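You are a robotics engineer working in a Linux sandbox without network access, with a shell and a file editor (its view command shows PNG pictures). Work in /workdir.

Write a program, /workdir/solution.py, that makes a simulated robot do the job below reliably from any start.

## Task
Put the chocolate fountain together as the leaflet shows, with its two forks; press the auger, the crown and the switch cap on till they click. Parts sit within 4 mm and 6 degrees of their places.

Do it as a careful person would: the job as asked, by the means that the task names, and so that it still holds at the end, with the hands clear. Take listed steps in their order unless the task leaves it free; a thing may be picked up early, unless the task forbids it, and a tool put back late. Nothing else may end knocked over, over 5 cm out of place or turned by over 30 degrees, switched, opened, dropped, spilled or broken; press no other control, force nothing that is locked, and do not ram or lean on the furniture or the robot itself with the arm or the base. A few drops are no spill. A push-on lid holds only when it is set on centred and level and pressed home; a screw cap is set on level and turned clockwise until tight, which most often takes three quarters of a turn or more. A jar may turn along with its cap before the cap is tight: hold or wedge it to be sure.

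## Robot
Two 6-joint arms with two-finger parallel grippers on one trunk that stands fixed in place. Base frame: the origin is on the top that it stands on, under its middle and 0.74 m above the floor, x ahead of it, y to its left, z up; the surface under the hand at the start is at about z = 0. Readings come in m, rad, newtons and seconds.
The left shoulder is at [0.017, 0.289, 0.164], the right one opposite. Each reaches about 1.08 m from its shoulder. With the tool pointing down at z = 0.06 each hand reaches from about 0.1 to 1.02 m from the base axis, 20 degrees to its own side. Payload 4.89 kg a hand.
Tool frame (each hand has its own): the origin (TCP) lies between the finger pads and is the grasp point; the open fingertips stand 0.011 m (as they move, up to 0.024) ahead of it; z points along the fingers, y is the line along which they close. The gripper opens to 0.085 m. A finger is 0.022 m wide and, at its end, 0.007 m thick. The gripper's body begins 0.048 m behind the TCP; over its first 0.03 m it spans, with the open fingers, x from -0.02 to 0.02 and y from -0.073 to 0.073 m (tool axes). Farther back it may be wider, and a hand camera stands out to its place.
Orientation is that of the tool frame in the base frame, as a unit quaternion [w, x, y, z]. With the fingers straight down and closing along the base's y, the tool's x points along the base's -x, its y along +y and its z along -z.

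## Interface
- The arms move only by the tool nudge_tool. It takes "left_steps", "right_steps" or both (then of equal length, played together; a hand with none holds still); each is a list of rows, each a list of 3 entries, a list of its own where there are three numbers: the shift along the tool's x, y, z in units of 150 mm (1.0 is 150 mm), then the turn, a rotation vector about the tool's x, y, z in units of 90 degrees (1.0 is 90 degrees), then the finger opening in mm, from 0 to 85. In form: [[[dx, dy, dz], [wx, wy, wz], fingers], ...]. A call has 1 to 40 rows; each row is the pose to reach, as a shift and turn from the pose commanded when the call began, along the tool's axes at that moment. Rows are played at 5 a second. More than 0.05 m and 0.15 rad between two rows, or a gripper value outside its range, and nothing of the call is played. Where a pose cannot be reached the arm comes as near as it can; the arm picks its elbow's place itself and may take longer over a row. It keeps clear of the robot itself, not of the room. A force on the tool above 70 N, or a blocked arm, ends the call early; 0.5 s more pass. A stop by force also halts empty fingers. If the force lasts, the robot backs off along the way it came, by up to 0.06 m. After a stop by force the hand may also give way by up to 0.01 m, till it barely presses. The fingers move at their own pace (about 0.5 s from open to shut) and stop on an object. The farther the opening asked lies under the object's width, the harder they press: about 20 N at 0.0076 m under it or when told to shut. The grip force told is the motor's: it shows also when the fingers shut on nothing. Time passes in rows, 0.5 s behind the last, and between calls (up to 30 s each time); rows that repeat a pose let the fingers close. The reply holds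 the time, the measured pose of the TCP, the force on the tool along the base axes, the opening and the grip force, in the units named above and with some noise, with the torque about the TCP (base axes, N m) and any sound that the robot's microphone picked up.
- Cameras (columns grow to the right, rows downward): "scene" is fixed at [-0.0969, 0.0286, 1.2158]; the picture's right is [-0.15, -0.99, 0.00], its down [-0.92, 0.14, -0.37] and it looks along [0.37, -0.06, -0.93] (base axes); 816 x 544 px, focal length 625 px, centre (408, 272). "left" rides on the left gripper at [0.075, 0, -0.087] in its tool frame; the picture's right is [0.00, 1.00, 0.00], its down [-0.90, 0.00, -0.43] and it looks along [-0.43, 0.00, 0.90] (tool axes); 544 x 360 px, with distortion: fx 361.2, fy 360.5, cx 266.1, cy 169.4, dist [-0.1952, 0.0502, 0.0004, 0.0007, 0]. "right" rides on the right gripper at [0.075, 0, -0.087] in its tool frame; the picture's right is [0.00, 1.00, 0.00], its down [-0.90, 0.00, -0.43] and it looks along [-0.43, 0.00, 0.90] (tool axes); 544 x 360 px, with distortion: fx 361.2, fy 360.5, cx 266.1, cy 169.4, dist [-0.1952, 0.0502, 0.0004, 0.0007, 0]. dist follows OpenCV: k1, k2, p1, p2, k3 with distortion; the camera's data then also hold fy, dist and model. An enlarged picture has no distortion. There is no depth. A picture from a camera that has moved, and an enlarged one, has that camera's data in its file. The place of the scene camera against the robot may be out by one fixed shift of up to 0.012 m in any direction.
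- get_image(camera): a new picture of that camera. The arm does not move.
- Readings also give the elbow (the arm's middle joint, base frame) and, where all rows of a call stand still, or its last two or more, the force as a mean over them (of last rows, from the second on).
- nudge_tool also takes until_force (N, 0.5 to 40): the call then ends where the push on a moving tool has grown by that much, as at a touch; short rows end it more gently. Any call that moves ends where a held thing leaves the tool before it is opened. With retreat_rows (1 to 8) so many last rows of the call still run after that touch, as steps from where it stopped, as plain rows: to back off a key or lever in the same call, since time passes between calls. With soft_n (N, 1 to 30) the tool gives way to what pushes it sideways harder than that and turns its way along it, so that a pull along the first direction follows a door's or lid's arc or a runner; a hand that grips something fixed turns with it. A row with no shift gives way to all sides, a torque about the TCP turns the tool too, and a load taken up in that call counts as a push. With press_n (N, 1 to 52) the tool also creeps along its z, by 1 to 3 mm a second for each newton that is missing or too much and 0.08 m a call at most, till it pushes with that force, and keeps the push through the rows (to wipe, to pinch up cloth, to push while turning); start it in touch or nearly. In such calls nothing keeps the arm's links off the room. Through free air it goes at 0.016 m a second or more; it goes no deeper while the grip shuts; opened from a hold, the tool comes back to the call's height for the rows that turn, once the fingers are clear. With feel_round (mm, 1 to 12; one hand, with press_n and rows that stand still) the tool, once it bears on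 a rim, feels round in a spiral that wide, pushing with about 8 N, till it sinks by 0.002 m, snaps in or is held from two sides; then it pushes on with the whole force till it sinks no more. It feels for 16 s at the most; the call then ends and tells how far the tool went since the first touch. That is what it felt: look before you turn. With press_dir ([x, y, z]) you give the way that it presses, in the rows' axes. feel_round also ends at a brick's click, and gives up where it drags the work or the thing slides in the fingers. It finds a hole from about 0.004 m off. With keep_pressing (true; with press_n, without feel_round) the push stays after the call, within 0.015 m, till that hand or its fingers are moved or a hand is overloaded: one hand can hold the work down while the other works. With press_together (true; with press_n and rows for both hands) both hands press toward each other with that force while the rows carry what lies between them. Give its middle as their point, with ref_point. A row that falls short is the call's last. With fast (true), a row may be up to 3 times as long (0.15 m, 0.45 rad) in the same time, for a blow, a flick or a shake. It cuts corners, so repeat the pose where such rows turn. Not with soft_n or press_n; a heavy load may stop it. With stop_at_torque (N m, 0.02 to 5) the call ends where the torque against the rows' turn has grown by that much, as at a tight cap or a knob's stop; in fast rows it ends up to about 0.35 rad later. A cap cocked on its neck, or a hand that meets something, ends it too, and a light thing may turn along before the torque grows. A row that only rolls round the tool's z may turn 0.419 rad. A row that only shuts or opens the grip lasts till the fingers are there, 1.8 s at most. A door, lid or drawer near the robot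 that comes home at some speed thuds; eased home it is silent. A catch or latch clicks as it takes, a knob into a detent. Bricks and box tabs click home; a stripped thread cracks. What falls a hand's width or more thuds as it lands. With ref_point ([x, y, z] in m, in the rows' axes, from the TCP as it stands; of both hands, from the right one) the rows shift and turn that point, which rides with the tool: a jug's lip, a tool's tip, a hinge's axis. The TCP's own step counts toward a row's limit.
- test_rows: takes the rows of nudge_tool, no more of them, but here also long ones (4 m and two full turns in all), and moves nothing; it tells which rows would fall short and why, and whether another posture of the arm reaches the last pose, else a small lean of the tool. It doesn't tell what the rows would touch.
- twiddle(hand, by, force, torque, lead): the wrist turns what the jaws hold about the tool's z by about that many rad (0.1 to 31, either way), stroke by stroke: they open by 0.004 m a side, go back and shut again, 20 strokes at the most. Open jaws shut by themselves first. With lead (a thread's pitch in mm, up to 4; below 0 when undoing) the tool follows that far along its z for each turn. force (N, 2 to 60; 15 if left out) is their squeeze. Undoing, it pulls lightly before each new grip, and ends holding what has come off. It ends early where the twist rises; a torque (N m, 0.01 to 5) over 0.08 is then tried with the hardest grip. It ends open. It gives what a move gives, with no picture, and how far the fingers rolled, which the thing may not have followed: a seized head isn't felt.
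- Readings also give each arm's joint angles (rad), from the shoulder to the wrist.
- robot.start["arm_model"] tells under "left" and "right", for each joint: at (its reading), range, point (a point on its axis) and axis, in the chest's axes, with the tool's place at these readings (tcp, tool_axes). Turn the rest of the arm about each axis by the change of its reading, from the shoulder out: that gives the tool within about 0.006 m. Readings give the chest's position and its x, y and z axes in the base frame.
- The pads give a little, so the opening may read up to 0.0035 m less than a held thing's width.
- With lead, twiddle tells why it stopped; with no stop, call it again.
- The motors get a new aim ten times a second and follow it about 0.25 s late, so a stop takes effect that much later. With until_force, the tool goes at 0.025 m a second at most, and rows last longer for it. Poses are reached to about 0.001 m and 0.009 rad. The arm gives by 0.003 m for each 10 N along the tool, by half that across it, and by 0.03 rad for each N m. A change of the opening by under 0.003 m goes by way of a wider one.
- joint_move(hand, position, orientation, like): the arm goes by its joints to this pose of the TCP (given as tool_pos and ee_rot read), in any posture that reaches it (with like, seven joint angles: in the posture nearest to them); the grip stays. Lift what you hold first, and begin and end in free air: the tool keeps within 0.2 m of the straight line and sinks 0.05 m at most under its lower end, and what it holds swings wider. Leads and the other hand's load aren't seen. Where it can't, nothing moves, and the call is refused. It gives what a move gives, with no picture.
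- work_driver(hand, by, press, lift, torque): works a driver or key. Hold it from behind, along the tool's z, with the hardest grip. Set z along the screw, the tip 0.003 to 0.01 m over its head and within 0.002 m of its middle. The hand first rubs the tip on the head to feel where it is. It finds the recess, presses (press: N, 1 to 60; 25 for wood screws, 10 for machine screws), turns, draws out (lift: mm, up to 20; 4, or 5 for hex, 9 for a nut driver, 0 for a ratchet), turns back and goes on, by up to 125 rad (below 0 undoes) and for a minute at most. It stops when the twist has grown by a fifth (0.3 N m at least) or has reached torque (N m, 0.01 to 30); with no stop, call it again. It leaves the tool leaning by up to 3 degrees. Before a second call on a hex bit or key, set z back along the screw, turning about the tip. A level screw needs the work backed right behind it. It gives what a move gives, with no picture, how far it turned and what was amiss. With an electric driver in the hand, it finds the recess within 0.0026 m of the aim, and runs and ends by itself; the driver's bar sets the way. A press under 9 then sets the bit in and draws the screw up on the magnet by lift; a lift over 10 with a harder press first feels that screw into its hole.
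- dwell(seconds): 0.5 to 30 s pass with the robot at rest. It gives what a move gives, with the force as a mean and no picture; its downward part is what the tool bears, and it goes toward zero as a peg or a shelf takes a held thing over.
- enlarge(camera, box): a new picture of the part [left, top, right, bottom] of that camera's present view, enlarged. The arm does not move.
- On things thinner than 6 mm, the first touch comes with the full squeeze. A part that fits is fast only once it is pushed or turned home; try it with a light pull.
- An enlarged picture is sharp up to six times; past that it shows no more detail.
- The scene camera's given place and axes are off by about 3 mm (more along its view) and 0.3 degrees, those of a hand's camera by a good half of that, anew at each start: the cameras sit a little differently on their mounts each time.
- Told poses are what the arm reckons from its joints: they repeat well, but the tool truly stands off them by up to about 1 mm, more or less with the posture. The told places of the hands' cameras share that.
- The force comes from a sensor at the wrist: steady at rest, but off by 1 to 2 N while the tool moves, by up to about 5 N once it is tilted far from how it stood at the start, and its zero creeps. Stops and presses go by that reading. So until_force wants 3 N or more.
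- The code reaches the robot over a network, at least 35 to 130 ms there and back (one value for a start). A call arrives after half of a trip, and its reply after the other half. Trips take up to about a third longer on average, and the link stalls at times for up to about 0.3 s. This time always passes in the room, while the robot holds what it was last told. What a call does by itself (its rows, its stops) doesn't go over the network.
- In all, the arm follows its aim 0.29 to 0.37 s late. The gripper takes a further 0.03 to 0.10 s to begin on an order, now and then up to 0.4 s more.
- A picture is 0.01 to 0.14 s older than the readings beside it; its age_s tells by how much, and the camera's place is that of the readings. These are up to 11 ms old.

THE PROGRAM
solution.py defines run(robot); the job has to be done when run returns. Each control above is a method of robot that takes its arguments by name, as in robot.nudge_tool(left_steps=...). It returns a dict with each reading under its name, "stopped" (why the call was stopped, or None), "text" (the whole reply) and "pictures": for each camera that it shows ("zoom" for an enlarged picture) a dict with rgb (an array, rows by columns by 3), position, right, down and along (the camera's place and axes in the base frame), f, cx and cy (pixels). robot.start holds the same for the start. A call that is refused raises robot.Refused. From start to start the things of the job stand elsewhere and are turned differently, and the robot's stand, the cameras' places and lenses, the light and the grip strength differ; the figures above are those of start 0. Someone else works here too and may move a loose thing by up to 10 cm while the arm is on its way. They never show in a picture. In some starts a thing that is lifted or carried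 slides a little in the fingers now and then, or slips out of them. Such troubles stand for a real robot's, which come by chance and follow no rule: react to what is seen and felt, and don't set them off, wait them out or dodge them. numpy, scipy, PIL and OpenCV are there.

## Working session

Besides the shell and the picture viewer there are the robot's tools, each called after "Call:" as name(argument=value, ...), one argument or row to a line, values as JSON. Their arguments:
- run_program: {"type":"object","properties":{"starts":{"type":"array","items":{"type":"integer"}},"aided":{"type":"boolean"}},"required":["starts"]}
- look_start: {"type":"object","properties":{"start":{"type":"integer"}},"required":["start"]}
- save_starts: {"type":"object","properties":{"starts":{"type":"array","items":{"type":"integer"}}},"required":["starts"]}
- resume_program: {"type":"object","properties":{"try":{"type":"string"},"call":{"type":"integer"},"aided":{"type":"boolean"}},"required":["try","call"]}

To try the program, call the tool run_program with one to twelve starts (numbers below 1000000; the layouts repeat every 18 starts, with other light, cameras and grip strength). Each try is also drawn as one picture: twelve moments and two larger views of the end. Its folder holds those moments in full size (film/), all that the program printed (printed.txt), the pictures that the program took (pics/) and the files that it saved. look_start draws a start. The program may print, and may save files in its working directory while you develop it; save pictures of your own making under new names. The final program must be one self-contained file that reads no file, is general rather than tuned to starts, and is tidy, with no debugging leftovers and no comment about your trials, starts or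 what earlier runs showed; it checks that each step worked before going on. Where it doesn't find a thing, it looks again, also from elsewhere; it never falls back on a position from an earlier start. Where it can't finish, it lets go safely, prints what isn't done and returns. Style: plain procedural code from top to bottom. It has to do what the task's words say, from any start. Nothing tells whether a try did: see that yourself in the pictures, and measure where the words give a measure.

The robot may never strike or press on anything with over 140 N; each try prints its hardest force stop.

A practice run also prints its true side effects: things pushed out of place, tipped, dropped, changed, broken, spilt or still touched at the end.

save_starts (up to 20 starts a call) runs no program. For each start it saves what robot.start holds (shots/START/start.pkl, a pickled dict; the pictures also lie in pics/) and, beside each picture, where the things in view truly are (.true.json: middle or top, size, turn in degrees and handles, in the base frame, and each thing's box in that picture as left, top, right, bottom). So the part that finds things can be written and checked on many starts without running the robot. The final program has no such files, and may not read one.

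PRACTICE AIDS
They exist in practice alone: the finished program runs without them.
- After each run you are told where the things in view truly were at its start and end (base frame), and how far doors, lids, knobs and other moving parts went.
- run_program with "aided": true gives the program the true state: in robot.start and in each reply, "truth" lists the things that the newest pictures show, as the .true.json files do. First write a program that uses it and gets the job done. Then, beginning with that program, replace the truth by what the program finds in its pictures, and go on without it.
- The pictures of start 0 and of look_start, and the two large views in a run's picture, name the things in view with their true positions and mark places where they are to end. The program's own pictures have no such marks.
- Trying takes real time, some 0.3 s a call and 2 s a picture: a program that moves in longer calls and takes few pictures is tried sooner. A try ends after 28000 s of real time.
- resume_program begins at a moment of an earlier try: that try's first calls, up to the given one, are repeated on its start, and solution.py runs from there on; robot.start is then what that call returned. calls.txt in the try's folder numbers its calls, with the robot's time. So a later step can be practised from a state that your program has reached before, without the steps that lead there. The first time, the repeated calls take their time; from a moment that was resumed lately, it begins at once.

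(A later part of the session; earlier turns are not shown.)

```bash
cd /workdir && cat src/30_motion.py src/70_grasp.py src/80_plan.py
```

```text
# ---------------------------------------------------------------------------
# Moving
# ---------------------------------------------------------------------------

TRAVEL_GAP = 0.02
OVER_ALL = 0.155    # an empty hand keeps above the tallest loose part, which may not be where it was seen
LEVERS = np.array([0.6, 0.6, 0.45, 0.25, 0.25, 0.12])       # how far the hand goes for each joint's turn
HEARD = []          # the sounds that moves have made


def rows_to(hand, poses):
    place, axes = tool_now(hand)
    shifts = (poses[0] - place) @ axes / 0.15
    turns = Rotation.from_matrix(axes.T @ poses[1]).as_rotvec() / (np.pi / 2)
    for k in range(1, len(turns)):
        if np.linalg.norm(turns[k] - turns[k - 1]) > 2:
            turns[k] -= 4 * unit(turns[k])
    return [[shift.tolist(), spin.tolist(), ASKED[hand] / MM] for shift, spin in zip(shifts, turns)]


def nudge(robot, hand, rows, **options):
    """Plays rows; tells why they were stopped, if they were."""
    try:
        NOW.update(robot.nudge_tool(**{hand + "_steps": rows}, **options))
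    except robot.Refused:
        return "refused"
    HEARD.extend(told for told in NOW["text"].splitlines() if told.startswith("heard"))
    return NOW["stopped"]


def play(robot, hand, poses, **options):
    for first in range(0, len(poses[0]), 40):
        stopped = nudge(robot, hand, rows_to(hand, picked(poses, slice(first, first + 40))), **options)
        if stopped:
            return stopped
    return None


def line(start, end, step):
    """Poses from one to the other, without the first."""
    spin = Rotation.from_matrix(end[1] @ start[1].T).as_rotvec()
    count = int(np.ceil(max(np.linalg.norm(end[0] - start[0]), 0.3 * np.linalg.norm(spin), 1e-6) / step))
    shares = np.arange(1, count + 1)[:, None] / count
    return start[0] + shares * (end[0] - start[0]), turn(shares * spin) @ start[1]


def joined(*paths):
    return np.concatenate([path[0] for path in paths]), np.concatenate([path[1] for path in paths])


def picked(poses, index):
    return poses[0][index], poses[1][index]


def slide(robot, hand, goal, step=0.015, **options):
    path = line(tool_now(hand), goal, step)
    return play(robot, hand, joined(path, picked(path, [-1])), **options)


def settle(robot, hand, goal):
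    """Goes to a near pose and takes out what is left of the error."""
    for _ in range(3):
        stopped = slide(robot, hand, goal)
        place, axes = tool_now(hand)
        if stopped or (np.linalg.norm(place - goal[0]) < 0.3 * MM and np.abs(axes - goal[1]).max() < 0.003):
            break
    return stopped


def set_fingers(robot, hand, opening):
    ASKED[hand] = float(np.clip(opening, 0, WIDE_OPEN))
    nudge(robot, hand, [[[0, 0, 0], [0, 0, 0], ASKED[hand] / MM]] * 3)


def joint_line(corners):
    """Joint angles along straight legs between corners, about a centimetre of the hand apart."""
    legs = [corners[0][None]]
    for start, end in zip(corners, corners[1:]):
        legs.append(np.linspace(start, end, 2 + int(np.abs(end - start) @ LEVERS / 0.01))[1:])
    return np.concatenate(legs)


def raised(hand, joints, rise):
    place, axes = tool_poses(hand, joints)
    return solve_joints(hand, (place + rise * UP, axes))[0]


def roomy(hand, postures, ends):
    """Which postures of a way keep their distance; close to its ends they may be as tight as those are."""
    postures = np.r_[ends, postures]
    gaps, places = free_gap(hand, postures), tool_poses(hand, postures)[0]
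    wanted = gaps[:2] - 0.002 + 0.15 * np.linalg.norm(places[2:, None] - places[:2], axis=-1)
    return gaps[2:] >= np.minimum(wanted.min(1), TRAVEL_GAP)


def all_roomy(hand, way, ends):
    return roomy(hand, way[3::6], ends).all() and roomy(hand, way, ends).all()


def arched_ways(hand, ends):
    """Ways that go up, across and down, the low ones first."""
    yield joint_line(ends)
    heights = tool_poses(hand, ends)[0][:, 2]
    for level in np.arange(heights.min() + 0.03, 0.5, 0.035):
        tops = [raised(hand, end, max(level - z, 0)) for end, z in zip(ends, heights)]
        if np.isfinite(tops).all():
            yield joint_line([ends[0], *tops, ends[1]])


def winding_ways(hand, ends):
    """Ways round what stands between: from both ends, trees of clear legs grow toward random postures till they meet."""
    trees = [[[end]] for end in ends]
    for tree, end in zip(trees, ends):
        tops = [raised(hand, end, rise) for rise in (0.04, 0.08, 0.14)]
        tree += [[end, top] for top in tops if np.isfinite(top).all() and all_roomy(hand, joint_line([end, top]), ends)]
    spreads = np.linspace(0.1, 1, 400)[:, None] * [0.5, 0.8, 0.8, 0.8, 0.8, 1]
    aims = np.clip(ends[0] + RANDOM.uniform(size=(400, 1)) * (ends[1] - ends[0]) + RANDOM.normal(0, spreads), JOINT_LOW, JOINT_HIGH)
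    for aim in aims[(tool_poses(hand, aims)[0][:, 2] > OVER_ALL + 0.025) & (free_gap(hand, aims) > TRAVEL_GAP + 0.01)][:80]:
        reached = []
        for tree in trees:
            branch = min(tree, key=lambda corners: np.abs(corners[-1] - aim) @ LEVERS)
            leg = joint_line([branch[-1], aim])
            clear = np.argmin(np.r_[roomy(hand, leg, ends), False])
            reached.append(clear == len(leg))
            if reached[-1] or clear > 8:
                tree.append(branch + [aim if reached[-1] else leg[clear - 5]])
        if all(reached):
            yield joint_line(trees[0][-1] + trees[1][-1][-2::-1])


def find_way(hand, goal):
    """Clear ways to these joint angles; for an empty hand, the high ones come first."""
    ends, lower = np.array([joints_now(hand), goal]), []
    for way in arched_ways(hand, ends):
        if all_roomy(hand, way, ends):
            places = tool_poses(hand, way)[0]
            slopes = places[[0, -1], 2] + np.linalg.norm((places[:, None] - places[[0, -1]])[..., :2], axis=-1)
            if hand in HELD or np.all(places[:, 2] > np.minimum(slopes.min(1), OVER_ALL + 0.025) - 0.01):
                yield way
            else:
                lower.append(way)
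    yield from islice(winding_ways(hand, ends), 2)
    yield from lower


def paced(hand, way, step):
    """Rows along a way, gathering speed at its start and easing off at its end."""
    places, axes = tool_poses(hand, way)
    spins = Rotation.from_matrix(axes[1:] @ axes[:-1].transpose(0, 2, 1)).magnitude()
    length = np.r_[0, np.cumsum(np.maximum(np.linalg.norm(np.diff(places, axis=0), axis=1), 0.32 * spins) + 1e-6)]
    count = int(length[-1] / step) + 3
    speeds = np.minimum(1, 0.4 * np.minimum(np.arange(1, count + 1), np.arange(count, 0, -1)))
    marks = np.r_[np.cumsum(speeds) / speeds.sum(), 1] * length[-1]
    return tool_poses(hand, np.stack([np.interp(marks, length, angles) for angles in way.T], -1))


def reachable(robot, hand, poses):
    """Asks the robot whether it would follow these poses."""
    some = np.unique(np.linspace(0, len(poses[0]) - 1, 40).round().astype(int))
    try:
        return "fall short" not in robot.test_rows(**{hand + "_steps": rows_to(hand, picked(poses, some))})["text"]
    except robot.Refused:
        return False


def parking_places(hand):
    """Folded postures, turned to various sides."""
    places = np.array([[SIDE[hand] * np.radians(yaw), shoulder, elbow, shoulder + elbow, np.pi / 2, 0]
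                       for shoulder, elbow in ((-0.55, 1.75), (-0.8, 1.6), (-0.35, 1.0))
                       for yaw in -SIDE[hand] * np.array([0, 20, 45, 75, -20, -45])])
    return places[arm_gap(hand, places, HELD.get(hand)) > 0.03]


def gap_to_parked(hand, joints):
    """How far an arm that reaches toward the other one stays from it, when that is parked as well as can be."""
    gaps = np.ones(len(joints))
    near = np.linalg.norm(tool_poses(hand, joints)[0] - ARM_FOOT[OTHER[hand]], axis=1) < 0.42
    if near.any():
        gaps[near] = np.max([gap_between_arms(hand, joints[near], place) for place in parking_places(OTHER[hand])], 0)
    return gaps


def room_left(hand, postures, other_joints):
    """The gap between the arms along a way; its end counts most, as the rest of it can bend."""
    gaps = gap_between_arms(hand, postures, other_joints, HELD.get(hand))
    return min(gaps[0], max(gaps.min(), 0.04 + gaps.min() / 10))


def make_way(robot, hand, goal):
    """Parks the other arm where it leaves room for the way to these joint angles, unless it does already."""
    other, postures = OTHER[hand], joint_line([goal, joints_now(hand)])[::4]
    staying = room_left(hand, postures, joints_now(other))
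    if staying < 0.07:
        places = parking_places(other)
        rooms = np.array([room_left(hand, postures, place) for place in places])
        best = np.argmax(np.minimum(rooms, 0.15) - 0.0003 * np.arange(len(rooms)))
        if rooms[best] > staying + 0.005 and not follow(robot, other, places[best]):
            follow(robot, hand, parking_places(hand)[0])
            follow(robot, other, places[best])


def follow(robot, hand, goal, then=None):
    """Takes a clear way to these joint angles, provided that the poses `then` can be reached from there."""
    for _, way in zip(range(3), find_way(hand, goal)):
        poses = paced(hand, way, 0.03 if hand in HELD else 0.042)
        if reachable(robot, hand, poses if then is None else joined(poses, then)):
            stopped = play(robot, hand, poses)
            return not stopped and np.linalg.norm(tool_now(hand)[0] - poses[0][-1]) < 0.005
    return False


def travel(robot, hand, goal, then=None):
    """Moves the other arm aside if need be, and goes to these joint angles."""
    make_way(robot, hand, goal)
    return follow(robot, hand, goal, then)


# ---------------------------------------------------------------------------
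# Choosing grasps
# ---------------------------------------------------------------------------

# The bands that the pads may hold, as (radius, from height, to height) in mm.
BANDS = {"cap": [(13, 0, 14.7)], "basin": [(26.4, 4, 28.5)], "auger": [(4, 104, 125)],
         "tower": [(14.5, 100, 130), (17, 71, 100), (19.5, 42, 71)], "large tier": [(24.1, 18.3, 32)],
         "middle tier": [(21.7, 18.3, 32)], "small tier": [(19.2, 18.3, 32)],
         "crown": [(25, 22, 23), (18.7, 0, 11)], "fork": [(6, 84, 118), (5.7, 66, 88), (4.5, 44, 64)]}
BEST_TILT = {"basin": 20, "large tier": 40, "middle tier": 30, "small tier": 30}
SPARE = 0.012       # how much wider than a part the fingers open
SPINS = yawed(np.arange(0, 360, 10))
GROUND = ("table", "board", "base")
SHUNNED = []        # tool poses at which a grasp has failed

# Grasps are kept that clear the ground by this much where the part stands, lies and is upside down.
ANY = -np.inf
GROUND_NEEDS = np.array([(ANY, 7, ANY), (ANY, 4, ANY), (ANY, 2.5, ANY), (ANY, 1.7, ANY), (ANY, ANY, ANY), (2.5, ANY, ANY), (4, ANY, ANY),
                         (7, ANY, ANY), (-0.5, 2.2, ANY), (2.2, 2.2, ANY), (4, 4, ANY), (ANY, 2.2, 2.2)]) * MM


def over_ground(name, balls, lean):
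    """How high sets of balls in a part's frame are over the ground when the part rests at a lean."""
    upward = turn([0, np.radians(lean), 0])[:, 2]
    return ((balls[..., :3] - height(name) / 2 * UP) @ upward - balls[..., 3]).min(1) + resting_height(name, lean)


@lru_cache(None)
def grasps(name):
    """Ways to hold a part, the best first: their merits, widths and the tool's poses in the part's frame."""
    found, small = [], half_size(name) < 0.03
    for band, (r, low, high) in enumerate(np.array(BANDS[PIECES[name][0][0]]) * MM):
        tip, touch = tip_reach(2 * r), np.linspace(low, high, 15)[:, None] * UP
        aims = np.array([(x, 0, -depth) for x in range(-8 - 2 * small, 9 + 2 * small)
                         for depth in (*range(2, 10), *range(10, 24, 2))]) * MM + tip * UP
        for tilt in range(-160, 161, 10) if small else range(-130, 131, 10):
            axes = TOOL_DOWN @ turn([0, np.radians(tilt), 0])
            places = (low + high) / 2 * UP - aims @ axes.T
            x, _, z = ((touch - places[:, None]) @ axes).transpose(2, 0, 1)
            inside = np.minimum(0.011 - abs(x), np.minimum(tip - z, z - tip + 0.035))
            balls = placed(hand_balls(round(2 * r + 0.005, 3)), (places, np.broadcast_to(axes, (len(places), 3, 3))))
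            gaps = gap_to({name: (NOWHERE, EYE)}, balls)
            merits = (np.minimum((inside > MM).mean(1) * (high - low), 0.022) / 0.012
                      + np.minimum(inside.max(1), 0.007) / 0.005 + aims[:, 2] / 0.1 - abs(aims[:, 0]) / 0.04
                      + np.minimum(gaps / 0.002 - 1.2, 0) - abs(tilt - BEST_TILT.get(name, 0)) / 60 - 0.3 * band)
            merits[(gaps < 1.4 * MM) | (inside.max(1) < min(4 * MM, r / 2 + 0.1 * MM))] = -np.inf
            lows = np.stack([over_ground(name, balls * [np.sign(tilt + 1), 1, 1, 1], lean)
                             for lean in steady_leans(name)], -1)
            clear = np.all(lows > GROUND_NEEDS[:, None], -1)
            if small and 80 <= abs(tilt) <= 110:
                clear = np.r_[clear, clear[0] & (aims[:, 0] * [[1], [-1]] > 9.5 * MM)]
            chosen = set(np.argmax(np.where(clear, merits, -np.inf), 1)[clear.any(1)])
            found += [(merits[k], 2 * r, places[k], axes) for k in chosen if np.isfinite(merits[k])]
    merits, widths, places, axes = (np.array(column) for column in zip(*sorted(found, key=lambda grasp: -grasp[0])))
    return merits, widths, (places, axes)


def round_about(pose, tool):
    """The tool's poses for a grasp at every bearing round a part."""
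    level = unit(np.cross(UP, pose[1][:, 2]) + 1e-9 * EYE[1])
    axes = np.stack([np.cross(level, pose[1][:, 2]), level, pose[1][:, 2]], -1)
    return compose((pose[0], (axes if lean_of(pose) > 5 else pose[1]) @ SPINS), tool)


def lifted(pose, rise):
    return pose[0] + rise * UP, pose[1]


def ease(hands, poses, width, things, rise):
    """For each hand, how well it can come straight down to each pose and leave again; -inf if it can't."""
    joints = np.array([[solve_joints(hand, lifted(poses, up)) for up in (0, rise)] for hand in hands])
    solved = np.isfinite(joints).all((1, 3))
    corners = hand_balls(round(width, 3))[::5]
    usable = solved.any(0) & ((poses[0][:, 2:] + poses[1][:, 2] @ corners[:, :3].T - corners[:, 3]).min(1) > 0)
    gaps = np.full(len(usable), 0.015)
    for up, opening in [(0, width)] + [(up, width + SPARE) for up in np.linspace(0, rise, 2 + int(rise / 0.025))]:
        balls = placed(hand_balls(round(opening, 3)), lifted(picked(poses, usable), up))
        gaps[usable] = np.minimum(gaps[usable], np.minimum(
            gap_to({name: things[name] for name in things if name not in GROUND}, balls, 0.015),
            2 * gap_to({name: things[name] for name in things if name in GROUND}, balls, 0.008)))
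        usable &= gaps > 0.003
    merits = np.full(solved.shape, -np.inf)
    for hand, angles, good, own_merits in zip(hands, joints, solved & usable, merits):
        if good.any():
            room = np.min([np.minimum(arm_gap(hand, level[good]), gap_to_parked(hand, level[good]) - 0.015)
                           for level in angles], 0)
            margin = np.minimum(angles - JOINT_LOW, JOINT_HIGH - angles)[:, good].min((0, 2))
            own_merits[good] = np.where(room > 0.018, np.log(gaps[good] / 0.015) + 1.5 * np.log(np.maximum(room, MM) / 0.05)
                                        + np.minimum(margin, 0.5) - 0.5 - 0.15 * abs(angles[0, good, 5]), -np.inf)
    for place, axes in SHUNNED:
        merits -= 2 * ((np.linalg.norm(poses[0] - place, axis=1) < 0.02) & (np.abs(poses[1] - axes).max((1, 2)) < 0.45))
    return merits


def access(name, pose, things, rise=0.06, wanted=True):
    """The ease of the wanted grasps on a part in some pose, by hand, grasp and bearing."""
    _, widths, tools = grasps(name)
    merits = np.full((len(SIDE), len(widths), len(SPINS)), -np.inf)
    for width in np.unique(widths):
        alike = np.flatnonzero((widths == width) & wanted)
        for some in (alike[first:first + 20] for first in range(0, len(alike), 20)):
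            poses = joined(*(round_about(pose, picked(tools, k)) for k in some))
            merits[:, some] = ease(SIDE, poses, width, things, rise).reshape(len(SIDE), len(some), -1)
    return merits


def best_plan(name, takes, goal, puts):
    """The best way to bring a part from where it is to a goal, given its access at both."""
    merits, widths, tools = grasps(name)
    totals = merits[:, None] + takes + puts.max(2, keepdims=True)
    hand, grasp, spin = np.unravel_index(np.argmax(totals), totals.shape)
    tool = picked(round_about(WORLD[name], picked(tools, grasp)), spin)
    return {"merit": totals.max(), "name": name, "hand": list(SIDE)[hand], "width": widths[grasp],
            "tool": compose(invert(WORLD[name]), tool), "goal": goal}


def free_spots(name, centre, things, kept_free=()):
    """A few level places with plenty of room and far from the table's edge, the better and nearer ones first."""
    spots = grid(np.arange(-0.26, 0.25, 0.02), np.arange(-0.5, 0.51, 0.02), 0.03) @ WORLD["board"][1].T + WORLD["board"][0]
    spots = spots[(abs(past_edge(spots)) > half_size(name) + 0.005) & (spots[:, 1] > ARM_FOOT["right"][1] + half_size(name))]
    room = np.min([distance_to(other, pose, spots) for other, pose in things.items() if other not in ("table", "board")]
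                  + [np.linalg.norm((spots - point)[:, :2], axis=1) - 0.13 for point in (*ARM_FOOT.values(), *kept_free)], 0)
    merits = np.where(room > half_size(name) + 0.012, np.minimum(room - half_size(name), 0.07), -np.inf)
    merits += 0.03 * (past_edge(spots) < 0) - 0.05 * np.linalg.norm(spots - centre, axis=1)
    for _ in range(6):
        best = np.argmax(merits)
        if np.isfinite(merits[best]):
            yield spots[best]
        merits[np.linalg.norm(spots - spots[best], axis=1) < 0.12] = -np.inf


def resting_goals(name, spot):
    """The poses in which a part can be left at a spot, the upright one first."""
    axes = np.r_[[UP], axes_at(steady_leans(name)[1], 8)][("fork" in name):]
    return [picked(resting_poses(name, spot[None], axis), 0) for axis in axes]


# ---------------------------------------------------------------------------
# Choosing the next move
# ---------------------------------------------------------------------------

# The leaflet's steps: what each part goes onto, where on the base, its foot's height over the board once it is
# seated, and the height of what it has to pass over.
STEPS = {"cap": ("switch", SWITCH_AT, 0.0165, 0.024),
         "basin": ("motor", NOWHERE, 0.058, 0.081),
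         "auger": ("motor", NOWHERE, 0.0705, 0.092),
         "tower": ("basin", NOWHERE, 0.062, 0.195),
         "large tier": ("tower", NOWHERE, 0.092, 0.195),
         "middle tier": ("tower", NOWHERE, 0.1215, 0.195),
         "small tier": ("tower", NOWHERE, 0.150, 0.195),
         "crown": ("tower", NOWHERE, 0.1845, 0.195),
         "green fork": ("sleeve", SLEEVE_AT["green fork"], 0.013, 0.063),
         "yellow fork": ("sleeve", SLEEVE_AT["yellow fork"], 0.013, 0.063)}
CLICKING = ("cap", "auger", "crown")
HOVER = 0.016
EASY = -1.2         # a plan of this merit is taken without looking for a better one
DETOUR = 0.7        # what it costs in merit to put a part down on the way


def target_of(name):
    """The pose of what a part goes onto."""
    onto, at, _, _ = STEPS[name]
    return WORLD[onto] if onto in MOUNTED else compose(WORLD["base"], (at, EYE))


def seat_of(name):
    return target_of(name)[0] * [1, 1, 0] + (BOARD_TOP + STEPS[name][2]) * UP, EYE


def hover_rise(name):
    return STEPS[name][3] + HOVER - STEPS[name][2]


def possible(merits):
    """Which grasps can be reached at all."""
    return np.isfinite(merits).any((0, 2))


def best_of(plans):
    return max(plans, key=lambda plan: plan["merit"], default={"merit": -np.inf})


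def straight_plan(name, things):
    """The best plan that takes a part to its seat; the less good grasps are tried only if need be."""
    for wanted in (np.arange(len(grasps(name)[0])) < 16, True):
        takes = access(name, WORLD[name], things, wanted=wanted)
        plan = best_plan(name, takes, None, access(name, seat_of(name), things, hover_rise(name), possible(takes)))
        if plan["merit"] > 0.5:
            break
    return plan


def shifting_plan(name, things, kept_free=()):
    """The best plan that leaves a part at a free spot from where it can go straight to its seat."""
    takes, options = access(name, WORLD[name], things), []
    if possible(takes).any():
        at_seat = access(name, seat_of(name), things, hover_rise(name))
        for spot in free_spots(name, middle(name, WORLD[name]), things, kept_free):
            for goal in resting_goals(name, spot):
                there = access(name, goal, things, wanted=possible(takes) | possible(at_seat))
                plan, onward = best_plan(name, takes, goal, there), best_plan(name, there, None, at_seat)["merit"]
                options.append(dict(plan, merit=0.8 * min(plan["merit"], onward) + 0.2 * max(plan["merit"], onward) - DETOUR))
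                if best_of(options)["merit"] > EASY + 0.5:
                    return best_of(options)
    return best_of(options)


def take_merit(name, things):
    return np.max(grasps(name)[0][:, None] + access(name, WORLD[name], things))


def next_plan(name):
    """The plan to carry out now for a part: its goal is None if it leads to the seat.

    A part that can't go straight there is first put down in a better way, or a neighbour is moved aside."""
    centre, options = middle(name, WORLD[name]), [straight_plan(name, world_without(name))]
    if best_of(options)["merit"] < EASY:
        options.append(shifting_plan(name, world_without(name)))
    apart = {other: np.linalg.norm(middle(other, WORLD[other]) - centre) - half_size(other)
             for other in loose_parts() if other in world_without(name)}
    for other in sorted(apart, key=lambda other: apart[other] + ("fork" in other)):
        if best_of(options)["merit"] < EASY - 1.5 and apart[other] < 0.15:
            freed = take_merit(name, world_without(name, other))
            if freed > take_merit(name, world_without(name)) + 0.7:
                plan = shifting_plan(other, world_without(other), [centre])
                options.append(dict(plan, merit=min(plan["merit"], freed - 2 * DETOUR)))
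    return best_of(options) if np.isfinite(best_of(options)["merit"]) else None
```

```bash
cd /workdir && cat src/90_work.py
```

```text
# ---------------------------------------------------------------------------
# Taking, carrying and letting go
# ---------------------------------------------------------------------------

SQUEEZE = 0.012     # how far under a part's width the fingers are asked to shut
TOUCH = 4           # newtons


def held_pose(hand):
    return compose(tool_now(hand), HELD[hand][1])


def tool_for(hand, goal):
    """The tool's pose that brings the held part to a goal by the least turn."""
    axes = held_pose(hand)[1]
    spin = goal[1] @ frame_along(axes[:, 2] @ goal[1]).T @ goal[1].T
    return compose((goal[0], spin @ axes), invert(HELD[hand][1]))


def holding(hand):
    return NOW[hand + "_opening"] > ASKED[hand] + 0.004 and NOW[hand + "_grasp_force"] > 4


def rise_clear(robot, hand):
    """Goes straight up till the hand and its load are clear of things, but not up against the robot itself."""
    here, rises = tool_now(hand), np.arange(0.03, 0.2, 0.01)
    joints = solve_joints(hand, (here[0] + rises[:, None] * UP, np.broadcast_to(here[1], (len(rises), 3, 3))))
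    joints = joints[np.logical_and.accumulate(np.isfinite(joints).all(1))]
    if len(joints):
        load = HELD.get(hand)
        own = np.minimum(arm_gap(hand, joints, load), gap_between_arms(hand, joints, joints_now(OTHER[hand]), load))
        allowed = np.logical_and.accumulate(own >= min(own[0], 0.025))
        merits = np.minimum(free_gap(hand, joints), TRAVEL_GAP) - 0.01 * rises[:len(joints)]
        slide(robot, hand, lifted(here, rises[np.argmax(merits[allowed])]), 0.008)


def come_over(robot, hand, tool, rise):
    """Travels to a place from where the hand can go straight down to a pose."""
    over = lifted(tool, rise)
    joints = solve_joints(hand, over)[0]
    return np.isfinite(joints).all() and travel(robot, hand, joints, then=line(over, tool, 0.02))


def bear_down(robot, hand, goal, force):
    """Goes down to somewhat below a pose, or till it bears with a force; gives the height left over the pose."""
    slide(robot, hand, lifted(goal, -0.006 - 0.0003 * force), 0.002, until_force=force)
    return tool_now(hand)[0][2] - goal[0][2]


def check_grip(hand, view, standing=False):
    """Measures how the part sits in the fingers, where it may have slid or swung unless it still stands."""
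    name, tool, pose = HELD[hand][0], tool_now(hand), held_pose(hand)
    pinch = pose[0] + pose[1][:, 2] * ((tool[0] + 0.014 * tool[1][:, 2] - pose[0]) @ pose[1][:, 2])
    near = slack([MM, MM, 0.1 * MM] if standing else [0.4 * MM, 0.4 * MM, 1.5 * MM], 0.5)
    fits = [fit(name, pose, [view], near, pinch)]
    for shift, swing in ((3 * MM, 5), (9 * MM, 18))[:1 if standing else 2]:
        wide = slack([shift, 0.3 * MM, shift], [0.3, swing], 0, tool[1])
        found = climb(name, pose, [view], wide, [shift / 2, shift / 3, MM, 0.5 * MM], pinch)[0]
        fits.append(fit(name, found, [view], slack([MM, 0.5 * MM, MM], [0.3, 1], 0, tool[1]), pinch))
    best = max(quality for _, quality in fits)
    if best > 0.27:
        HELD[hand] = name, compose(invert(tool), next(pose for pose, quality in fits if quality > best - 0.1))
    return best > 0.27 or best == 0


def take(robot, plan):
    """Comes down on a part and grips it, provided that it still is where it was seen."""
    name, hand, width = plan["name"], plan["hand"], plan["width"]
    tool = compose(WORLD[name], plan["tool"])
    SHUNNED.append(tool)
    rise = max(extent(name, WORLD[name])[:, 2].max() + 0.045 - tool[0][2], 0.05)
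    ASKED[hand] = width + SPARE
    if not (come_over(robot, hand, tool, rise) or come_over(robot, hand, tool, 0.045)):
        return False
    view = close_up(robot, hand, extent(name, WORLD[name]), 0.012)
    pose, quality = fit(name, WORLD[name], [view], slack([MM, MM, 0]))
    if 0 < quality < 0.27:
        return False
    WORLD[name], tool = pose, compose(pose, plan["tool"])
    slide(robot, hand, lifted(tool, tool_now(hand)[0][2] - tool[0][2]))
    if not slide(robot, hand, tool, 0.005, until_force=6):
        set_fingers(robot, hand, width - SQUEEZE)
    if holding(hand) and abs(NOW[hand + "_opening"] - width + MM) < 0.004:
        place, axes = compose(invert(tool_now(hand)), WORLD.pop(name))
        HELD[hand] = name, (place * [1, 0, 1], frame_along(unit(axes[:, 2] * [1, 0, 1])))
        if check_grip(hand, close_up(robot, hand, extent(name, held_pose(hand)), 0.008), standing=True):
            SHUNNED.pop()
            rise_clear(robot, hand)
            return True
        WORLD[name] = pose
        del HELD[hand]
    set_fingers(robot, hand, max(width, NOW[hand + "_opening"] - 0.004) + SPARE)
    rise_clear(robot, hand)
    return False


def carry(robot, hand, goal, rise):
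    """Brings the held part over a goal, turned to where the hand has room; a fork keeps its bearing if it can."""
    name, grip = HELD[hand]
    puts = round_about(compose(tool_for(hand, goal), grip), invert(grip))
    merits = ease([hand], puts, NOW[hand + "_opening"] + MM, WORLD, rise)[0]
    merits -= 0.3 * np.nan_to_num(effort(hand, solve_joints(hand, lifted(puts, rise))))
    merits[0] += 1.0 if "fork" in name else 0.1
    for best in np.argsort(-merits)[:5]:
        if np.isfinite(merits[best]) and holding(hand) and come_over(robot, hand, picked(puts, best), rise):
            return holding(hand)
    return False


def let_go(robot, hand):
    name, pose = HELD[hand][0], held_pose(hand)
    del HELD[hand]
    note(name, pose)
    LEADS[name] = [(1.0, WORLD[name])]
    opening = NOW[hand + "_opening"] + 0.002
    if lean_of(pose) > 45:
        # The fingers first give only a little, and fence a lying part in till it has stopped rolling.
        set_fingers(robot, hand, opening + 0.002)
        NOW.update(robot.dwell(seconds=3))
    set_fingers(robot, hand, opening + SPARE)
    rise_clear(robot, hand)


def set_down(robot, hand, goal):
    """Leaves the held part at rest at a free place."""
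    name = HELD[hand][0]
    if not carry(robot, hand, goal, 0.04):
        return False
    check_grip(hand, close_up(robot, hand, extent(name, held_pose(hand)), 0.008))
    tool = tool_for(hand, goal)
    settle(robot, hand, lifted(tool, 0.025))
    bear_down(robot, hand, lifted(tool, -0.008), TOUCH)
    if not holding(hand):
        return False
    let_go(robot, hand)
    return True


def empty_hand(robot, hand):
    """Sets down what a hand still holds, or notes where to look for what has slipped out of it."""
    name, centre = HELD[hand][0], middle(HELD[hand][0], held_pose(hand))
    for spot in free_spots(name, centre, WORLD):
        for goal in resting_goals(name, spot):
            if holding(hand) and set_down(robot, hand, goal):
                return
    centre = middle(name, held_pose(hand))
    if holding(hand):
        bear_down(robot, hand, lifted(tool_now(hand), -centre[2]), TOUCH)
        let_go(robot, hand)
        return
    del HELD[hand]
    set_fingers(robot, hand, ASKED[hand] + SQUEEZE)
    WORLD[name] = picked(resting_poses(name, centre[None], UP), 0)
    LEADS[name] = [(1.0, seat_of(name))] * bool(np.linalg.norm((centre - seat_of(name)[0])[:2]) < 0.02)
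    rise_clear(robot, hand)


# ---------------------------------------------------------------------------
# Putting the parts on
# ---------------------------------------------------------------------------

CAUGHT = 0.0045     # a part that bears higher than this over its seat has caught on a rim
POKES = np.concatenate([axes_at(90, count) * ring * MM for ring, count in ((0, 1), (1.0, 6), (2.0, 10), (3.1, 14))])
SURVEY_SHIFTS = np.array([[0, 0, 0], [0.05, 0.06, -0.03], [-0.04, -0.05, -0.03]])


def clicked():
    return any("snap" in sound or "click" in sound for sound in HEARD)


def seat_seen(name, view):
    """A part's seat, going by where a picture shows what it goes onto."""
    onto, target = STEPS[name][0], target_of(name)
    searched = climb(onto, target, [view], slack([4 * MM, 4 * MM, 0]), [2 * MM, MM, 0.5 * MM])[0]
    fits = [fit(onto, start, [view], slack([0.8 * MM, 0.8 * MM, 0.2 * MM])) for start in (target, searched)]
    found, quality = fits[1] if fits[1][1] > fits[0][1] + 0.06 else fits[0]
    return seat_of(name)[0] + (found[0] - target[0]) * [1, 1, 0] * (quality > 0.27), EYE


def felt(robot, hand):
    """The level part of the force on the resting tool."""
    NOW.update(robot.dwell(seconds=0.5))
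    return np.array(NOW[hand + "_force"]) * [1, 1, 0]


def poke_round(robot, hand, goal, left, free):
    """Tries places round a goal where the held part has caught, first those that it is pushed toward.

    Gives the first goal at which it sinks further, and the height that is left there."""
    push = unit(felt(robot, hand) - free)
    for offset in POKES[np.argsort(np.linalg.norm(POKES, axis=1) - 0.45 * POKES @ push)]:
        aim = goal[0] + offset, goal[1]
        if offset.any():
            slide(robot, hand, lifted(tool_now(hand), 0.003))
            slide(robot, hand, lifted(aim, left + 0.003), until_force=TOUCH)
        reached = bear_down(robot, hand, aim, TOUCH)
        if reached < left - 0.003 or clicked() or not holding(hand):
            return aim, reached
    return None, left


def insert(robot, hand, seat):
    """Lowers the held part onto its seat, and pushes it till it clicks if it is one that does."""
    name, goal = HELD[hand][0], tool_for(hand, seat)
    settle(robot, hand, lifted(goal, hover_rise(name) - 0.008))
    HEARD.clear()
    free = felt(robot, hand)
    left = bear_down(robot, hand, goal, TOUCH + 2 * (name == "tower"))
    while goal and left > CAUGHT and holding(hand) and not clicked():
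        goal, left = poke_round(robot, hand, goal, left, free)
    down = abs(left) <= CAUGHT and holding(hand)
    for force in (10, 20):
        if down and name in CLICKING and not clicked():
            bear_down(robot, hand, goal, force)
    return down or clicked()


def mount(robot, hand):
    """Lines the held part up with its seat and puts it on; follows the base where that has been pushed a little."""
    name = HELD[hand][0]
    for _ in range(6):
        if not carry(robot, hand, seat_of(name), hover_rise(name)):
            return False
        view = close_up(robot, hand, np.r_[extent(name, held_pose(hand)), extent(name, seat_of(name))], 0.008)
        if not check_grip(hand, view):
            return False
        seat, pose = seat_seen(name, view), held_pose(hand)
        drift = seat[0] - seat_of(name)[0]
        if np.linalg.norm(drift) > 0.0025:
            move_base((WORLD["base"][0] + drift, WORLD["base"][1]))
        if np.linalg.norm(pose[0] - lifted(seat, hover_rise(name))[0]) < 0.005 and lean_of(pose) < 2.5:
            if insert(robot, hand, seat):
                return True
            slide(robot, hand, lifted(tool_now(hand), seat[0][2] + hover_rise(name) - held_pose(hand)[0][2]), 0.005)
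    return False


def on_seat(name, pose):
    off = pose[0] - seat_of(name)[0]
    return np.linalg.norm(off[:2]) < 0.005 and abs(off[2]) < 0.0035 and lean_of(pose) < 5


def seen_seated(robot, hand, name):
    """Whether a picture shows a part on its seat, where it was let go."""
    pose = WORLD[name][0] * [1, 1, 0] + seat_of(name)[0] * UP, EYE
    view = close_up(robot, hand, extent(name, pose), 0.01)
    pose, quality = fit(name, pose, [view], slack([0.8 * MM, 0.8 * MM, 0.5 * MM], 1))
    return quality > 0.3 and on_seat(name, pose)


def press_home(robot, name):
    """Presses a part that sits on its seat down with the fingertips."""
    opening = 0.04 if name == "crown" else 0.0
    tools = round_about(WORLD[name], ((height(name) + tip_reach(opening)) * UP, TOOL_DOWN))
    merits = ease(SIDE, lifted(tools, 0.006), opening, WORLD, 0.03)
    for best in np.argsort(-merits.ravel())[:5]:
        hand, tool = list(SIDE)[best // len(SPINS)], picked(tools, best % len(SPINS))
        ASKED[hand] = opening
        if np.isfinite(merits.flat[best]) and come_over(robot, hand, tool, 0.03):
            left = bear_down(robot, hand, tool, 30)
            rise_clear(robot, hand)
            return left < CAUGHT
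    return False


def hands_for(name):
    """Both hands, first the one that is likely to take a part."""
    plan = straight_plan(name, world_without(name))
    hand = plan["hand"] if np.isfinite(plan["merit"]) else "left" if WORLD[name][0][1] > 0 else "right"
    return hand, OTHER[hand]


def follow_leads(robot, name):
    """Looks closely at the likeliest places of a part till it is found."""
    tried = []
    for _, pose in LEADS[name]:
        if len(tried) < 3 and all(np.linalg.norm(middle(name, pose) - centre) > 0.02 for centre in tried):
            tried.append(middle(name, pose))
            note(name, pose)
            if examine(robot, hands_for(name), name):
                LEADS[name] = [(1.0, WORLD[name])]
                return True
    return False


def locate(robot, name):
    """Finds a part at close range, searching ever wider if it isn't where it was seen."""
    last = WORLD.get(name)
    if follow_leads(robot, name):
        return True
    if last:
        WORLD[name] = last
        look_round(robot, hands_for(name), name)
        if follow_leads(robot, name):
            return True
    for shift in SURVEY_SHIFTS:
        find_parts(loose_parts(), survey(robot, shift))
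        if follow_leads(robot, name):
            return True
    return False


def look_again(robot, name):
    """Surveys the other loose parts anew, in case one of them has come to stand in the way."""
    find_parts([other for other in loose_parts() if other != name], survey(robot, SURVEY_SHIFTS[RANDOM.integers(3)]))


def put_on(robot, name):
    """Does one step of the leaflet, and tries again where something goes wrong."""
    for attempt in range(12):
        if attempt % 3 == 2:
            look_again(robot, name)
        if not locate(robot, name):
            return False
        if on_seat(name, WORLD[name]) and (name not in CLICKING or press_home(robot, name)):
            return True
        plan = next_plan(name)
        if plan and plan["name"] != name and locate(robot, plan["name"]):
            plan = next_plan(name)
        if plan and take(robot, plan):
            hand = plan["hand"]
            if plan["goal"]:
                set_down(robot, hand, plan["goal"])
            elif mount(robot, hand):
                fast = name not in CLICKING or clicked()
                let_go(robot, hand)
                if seen_seated(robot, hand, name) and fast:
                    return True
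            if hand in HELD:
                empty_hand(robot, hand)
                find_base_again(robot)
    return False


def look_at_room(robot):
    """Finds the base, what stands round it and the parts, and calibrates both cameras on the base."""
    for shift in SURVEY_SHIFTS:
        views = survey(robot, shift)
        for hand in SIDE:
            learn_wood(hand, views)
        if find_room(views):
            find_parts(list(SURE), views)
            for hand in SIDE:
                calibrate(robot, hand)
            find_parts(list(SURE), views)
            return True
    return False


def run(robot):
    NOW.update(robot.start)
    for hand in SIDE:
        ARM_FOOT[hand] = np.array(robot.start["arm_model"][hand]["point"][0]) + robot.start["chest position"] * UP
        LENS[hand] = {key: robot.start["pictures"][hand][key] for key in ("f", "fy", "cx", "cy", "dist")}
        ASKED[hand] = WIDE_OPEN
    WORLD.update({"table": (NOWHERE, EYE), "mast": (NOWHERE, EYE), "back wall": (0.69 * EYE[0], EYE),
                  "side wall": (0.54 * EYE[1], EYE)})
    if look_at_room(robot):
        for name in STEPS:
            if not put_on(robot, name):
                break
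            WORLD[name] = seat_of(name)
            MOUNTED.append(name)
    for hand in SIDE:
        park(robot, hand)
    missing = [name for name in STEPS if name not in MOUNTED]
    print("Not put on: " + ", ".join(missing) if missing else "The fountain is put together.")
```

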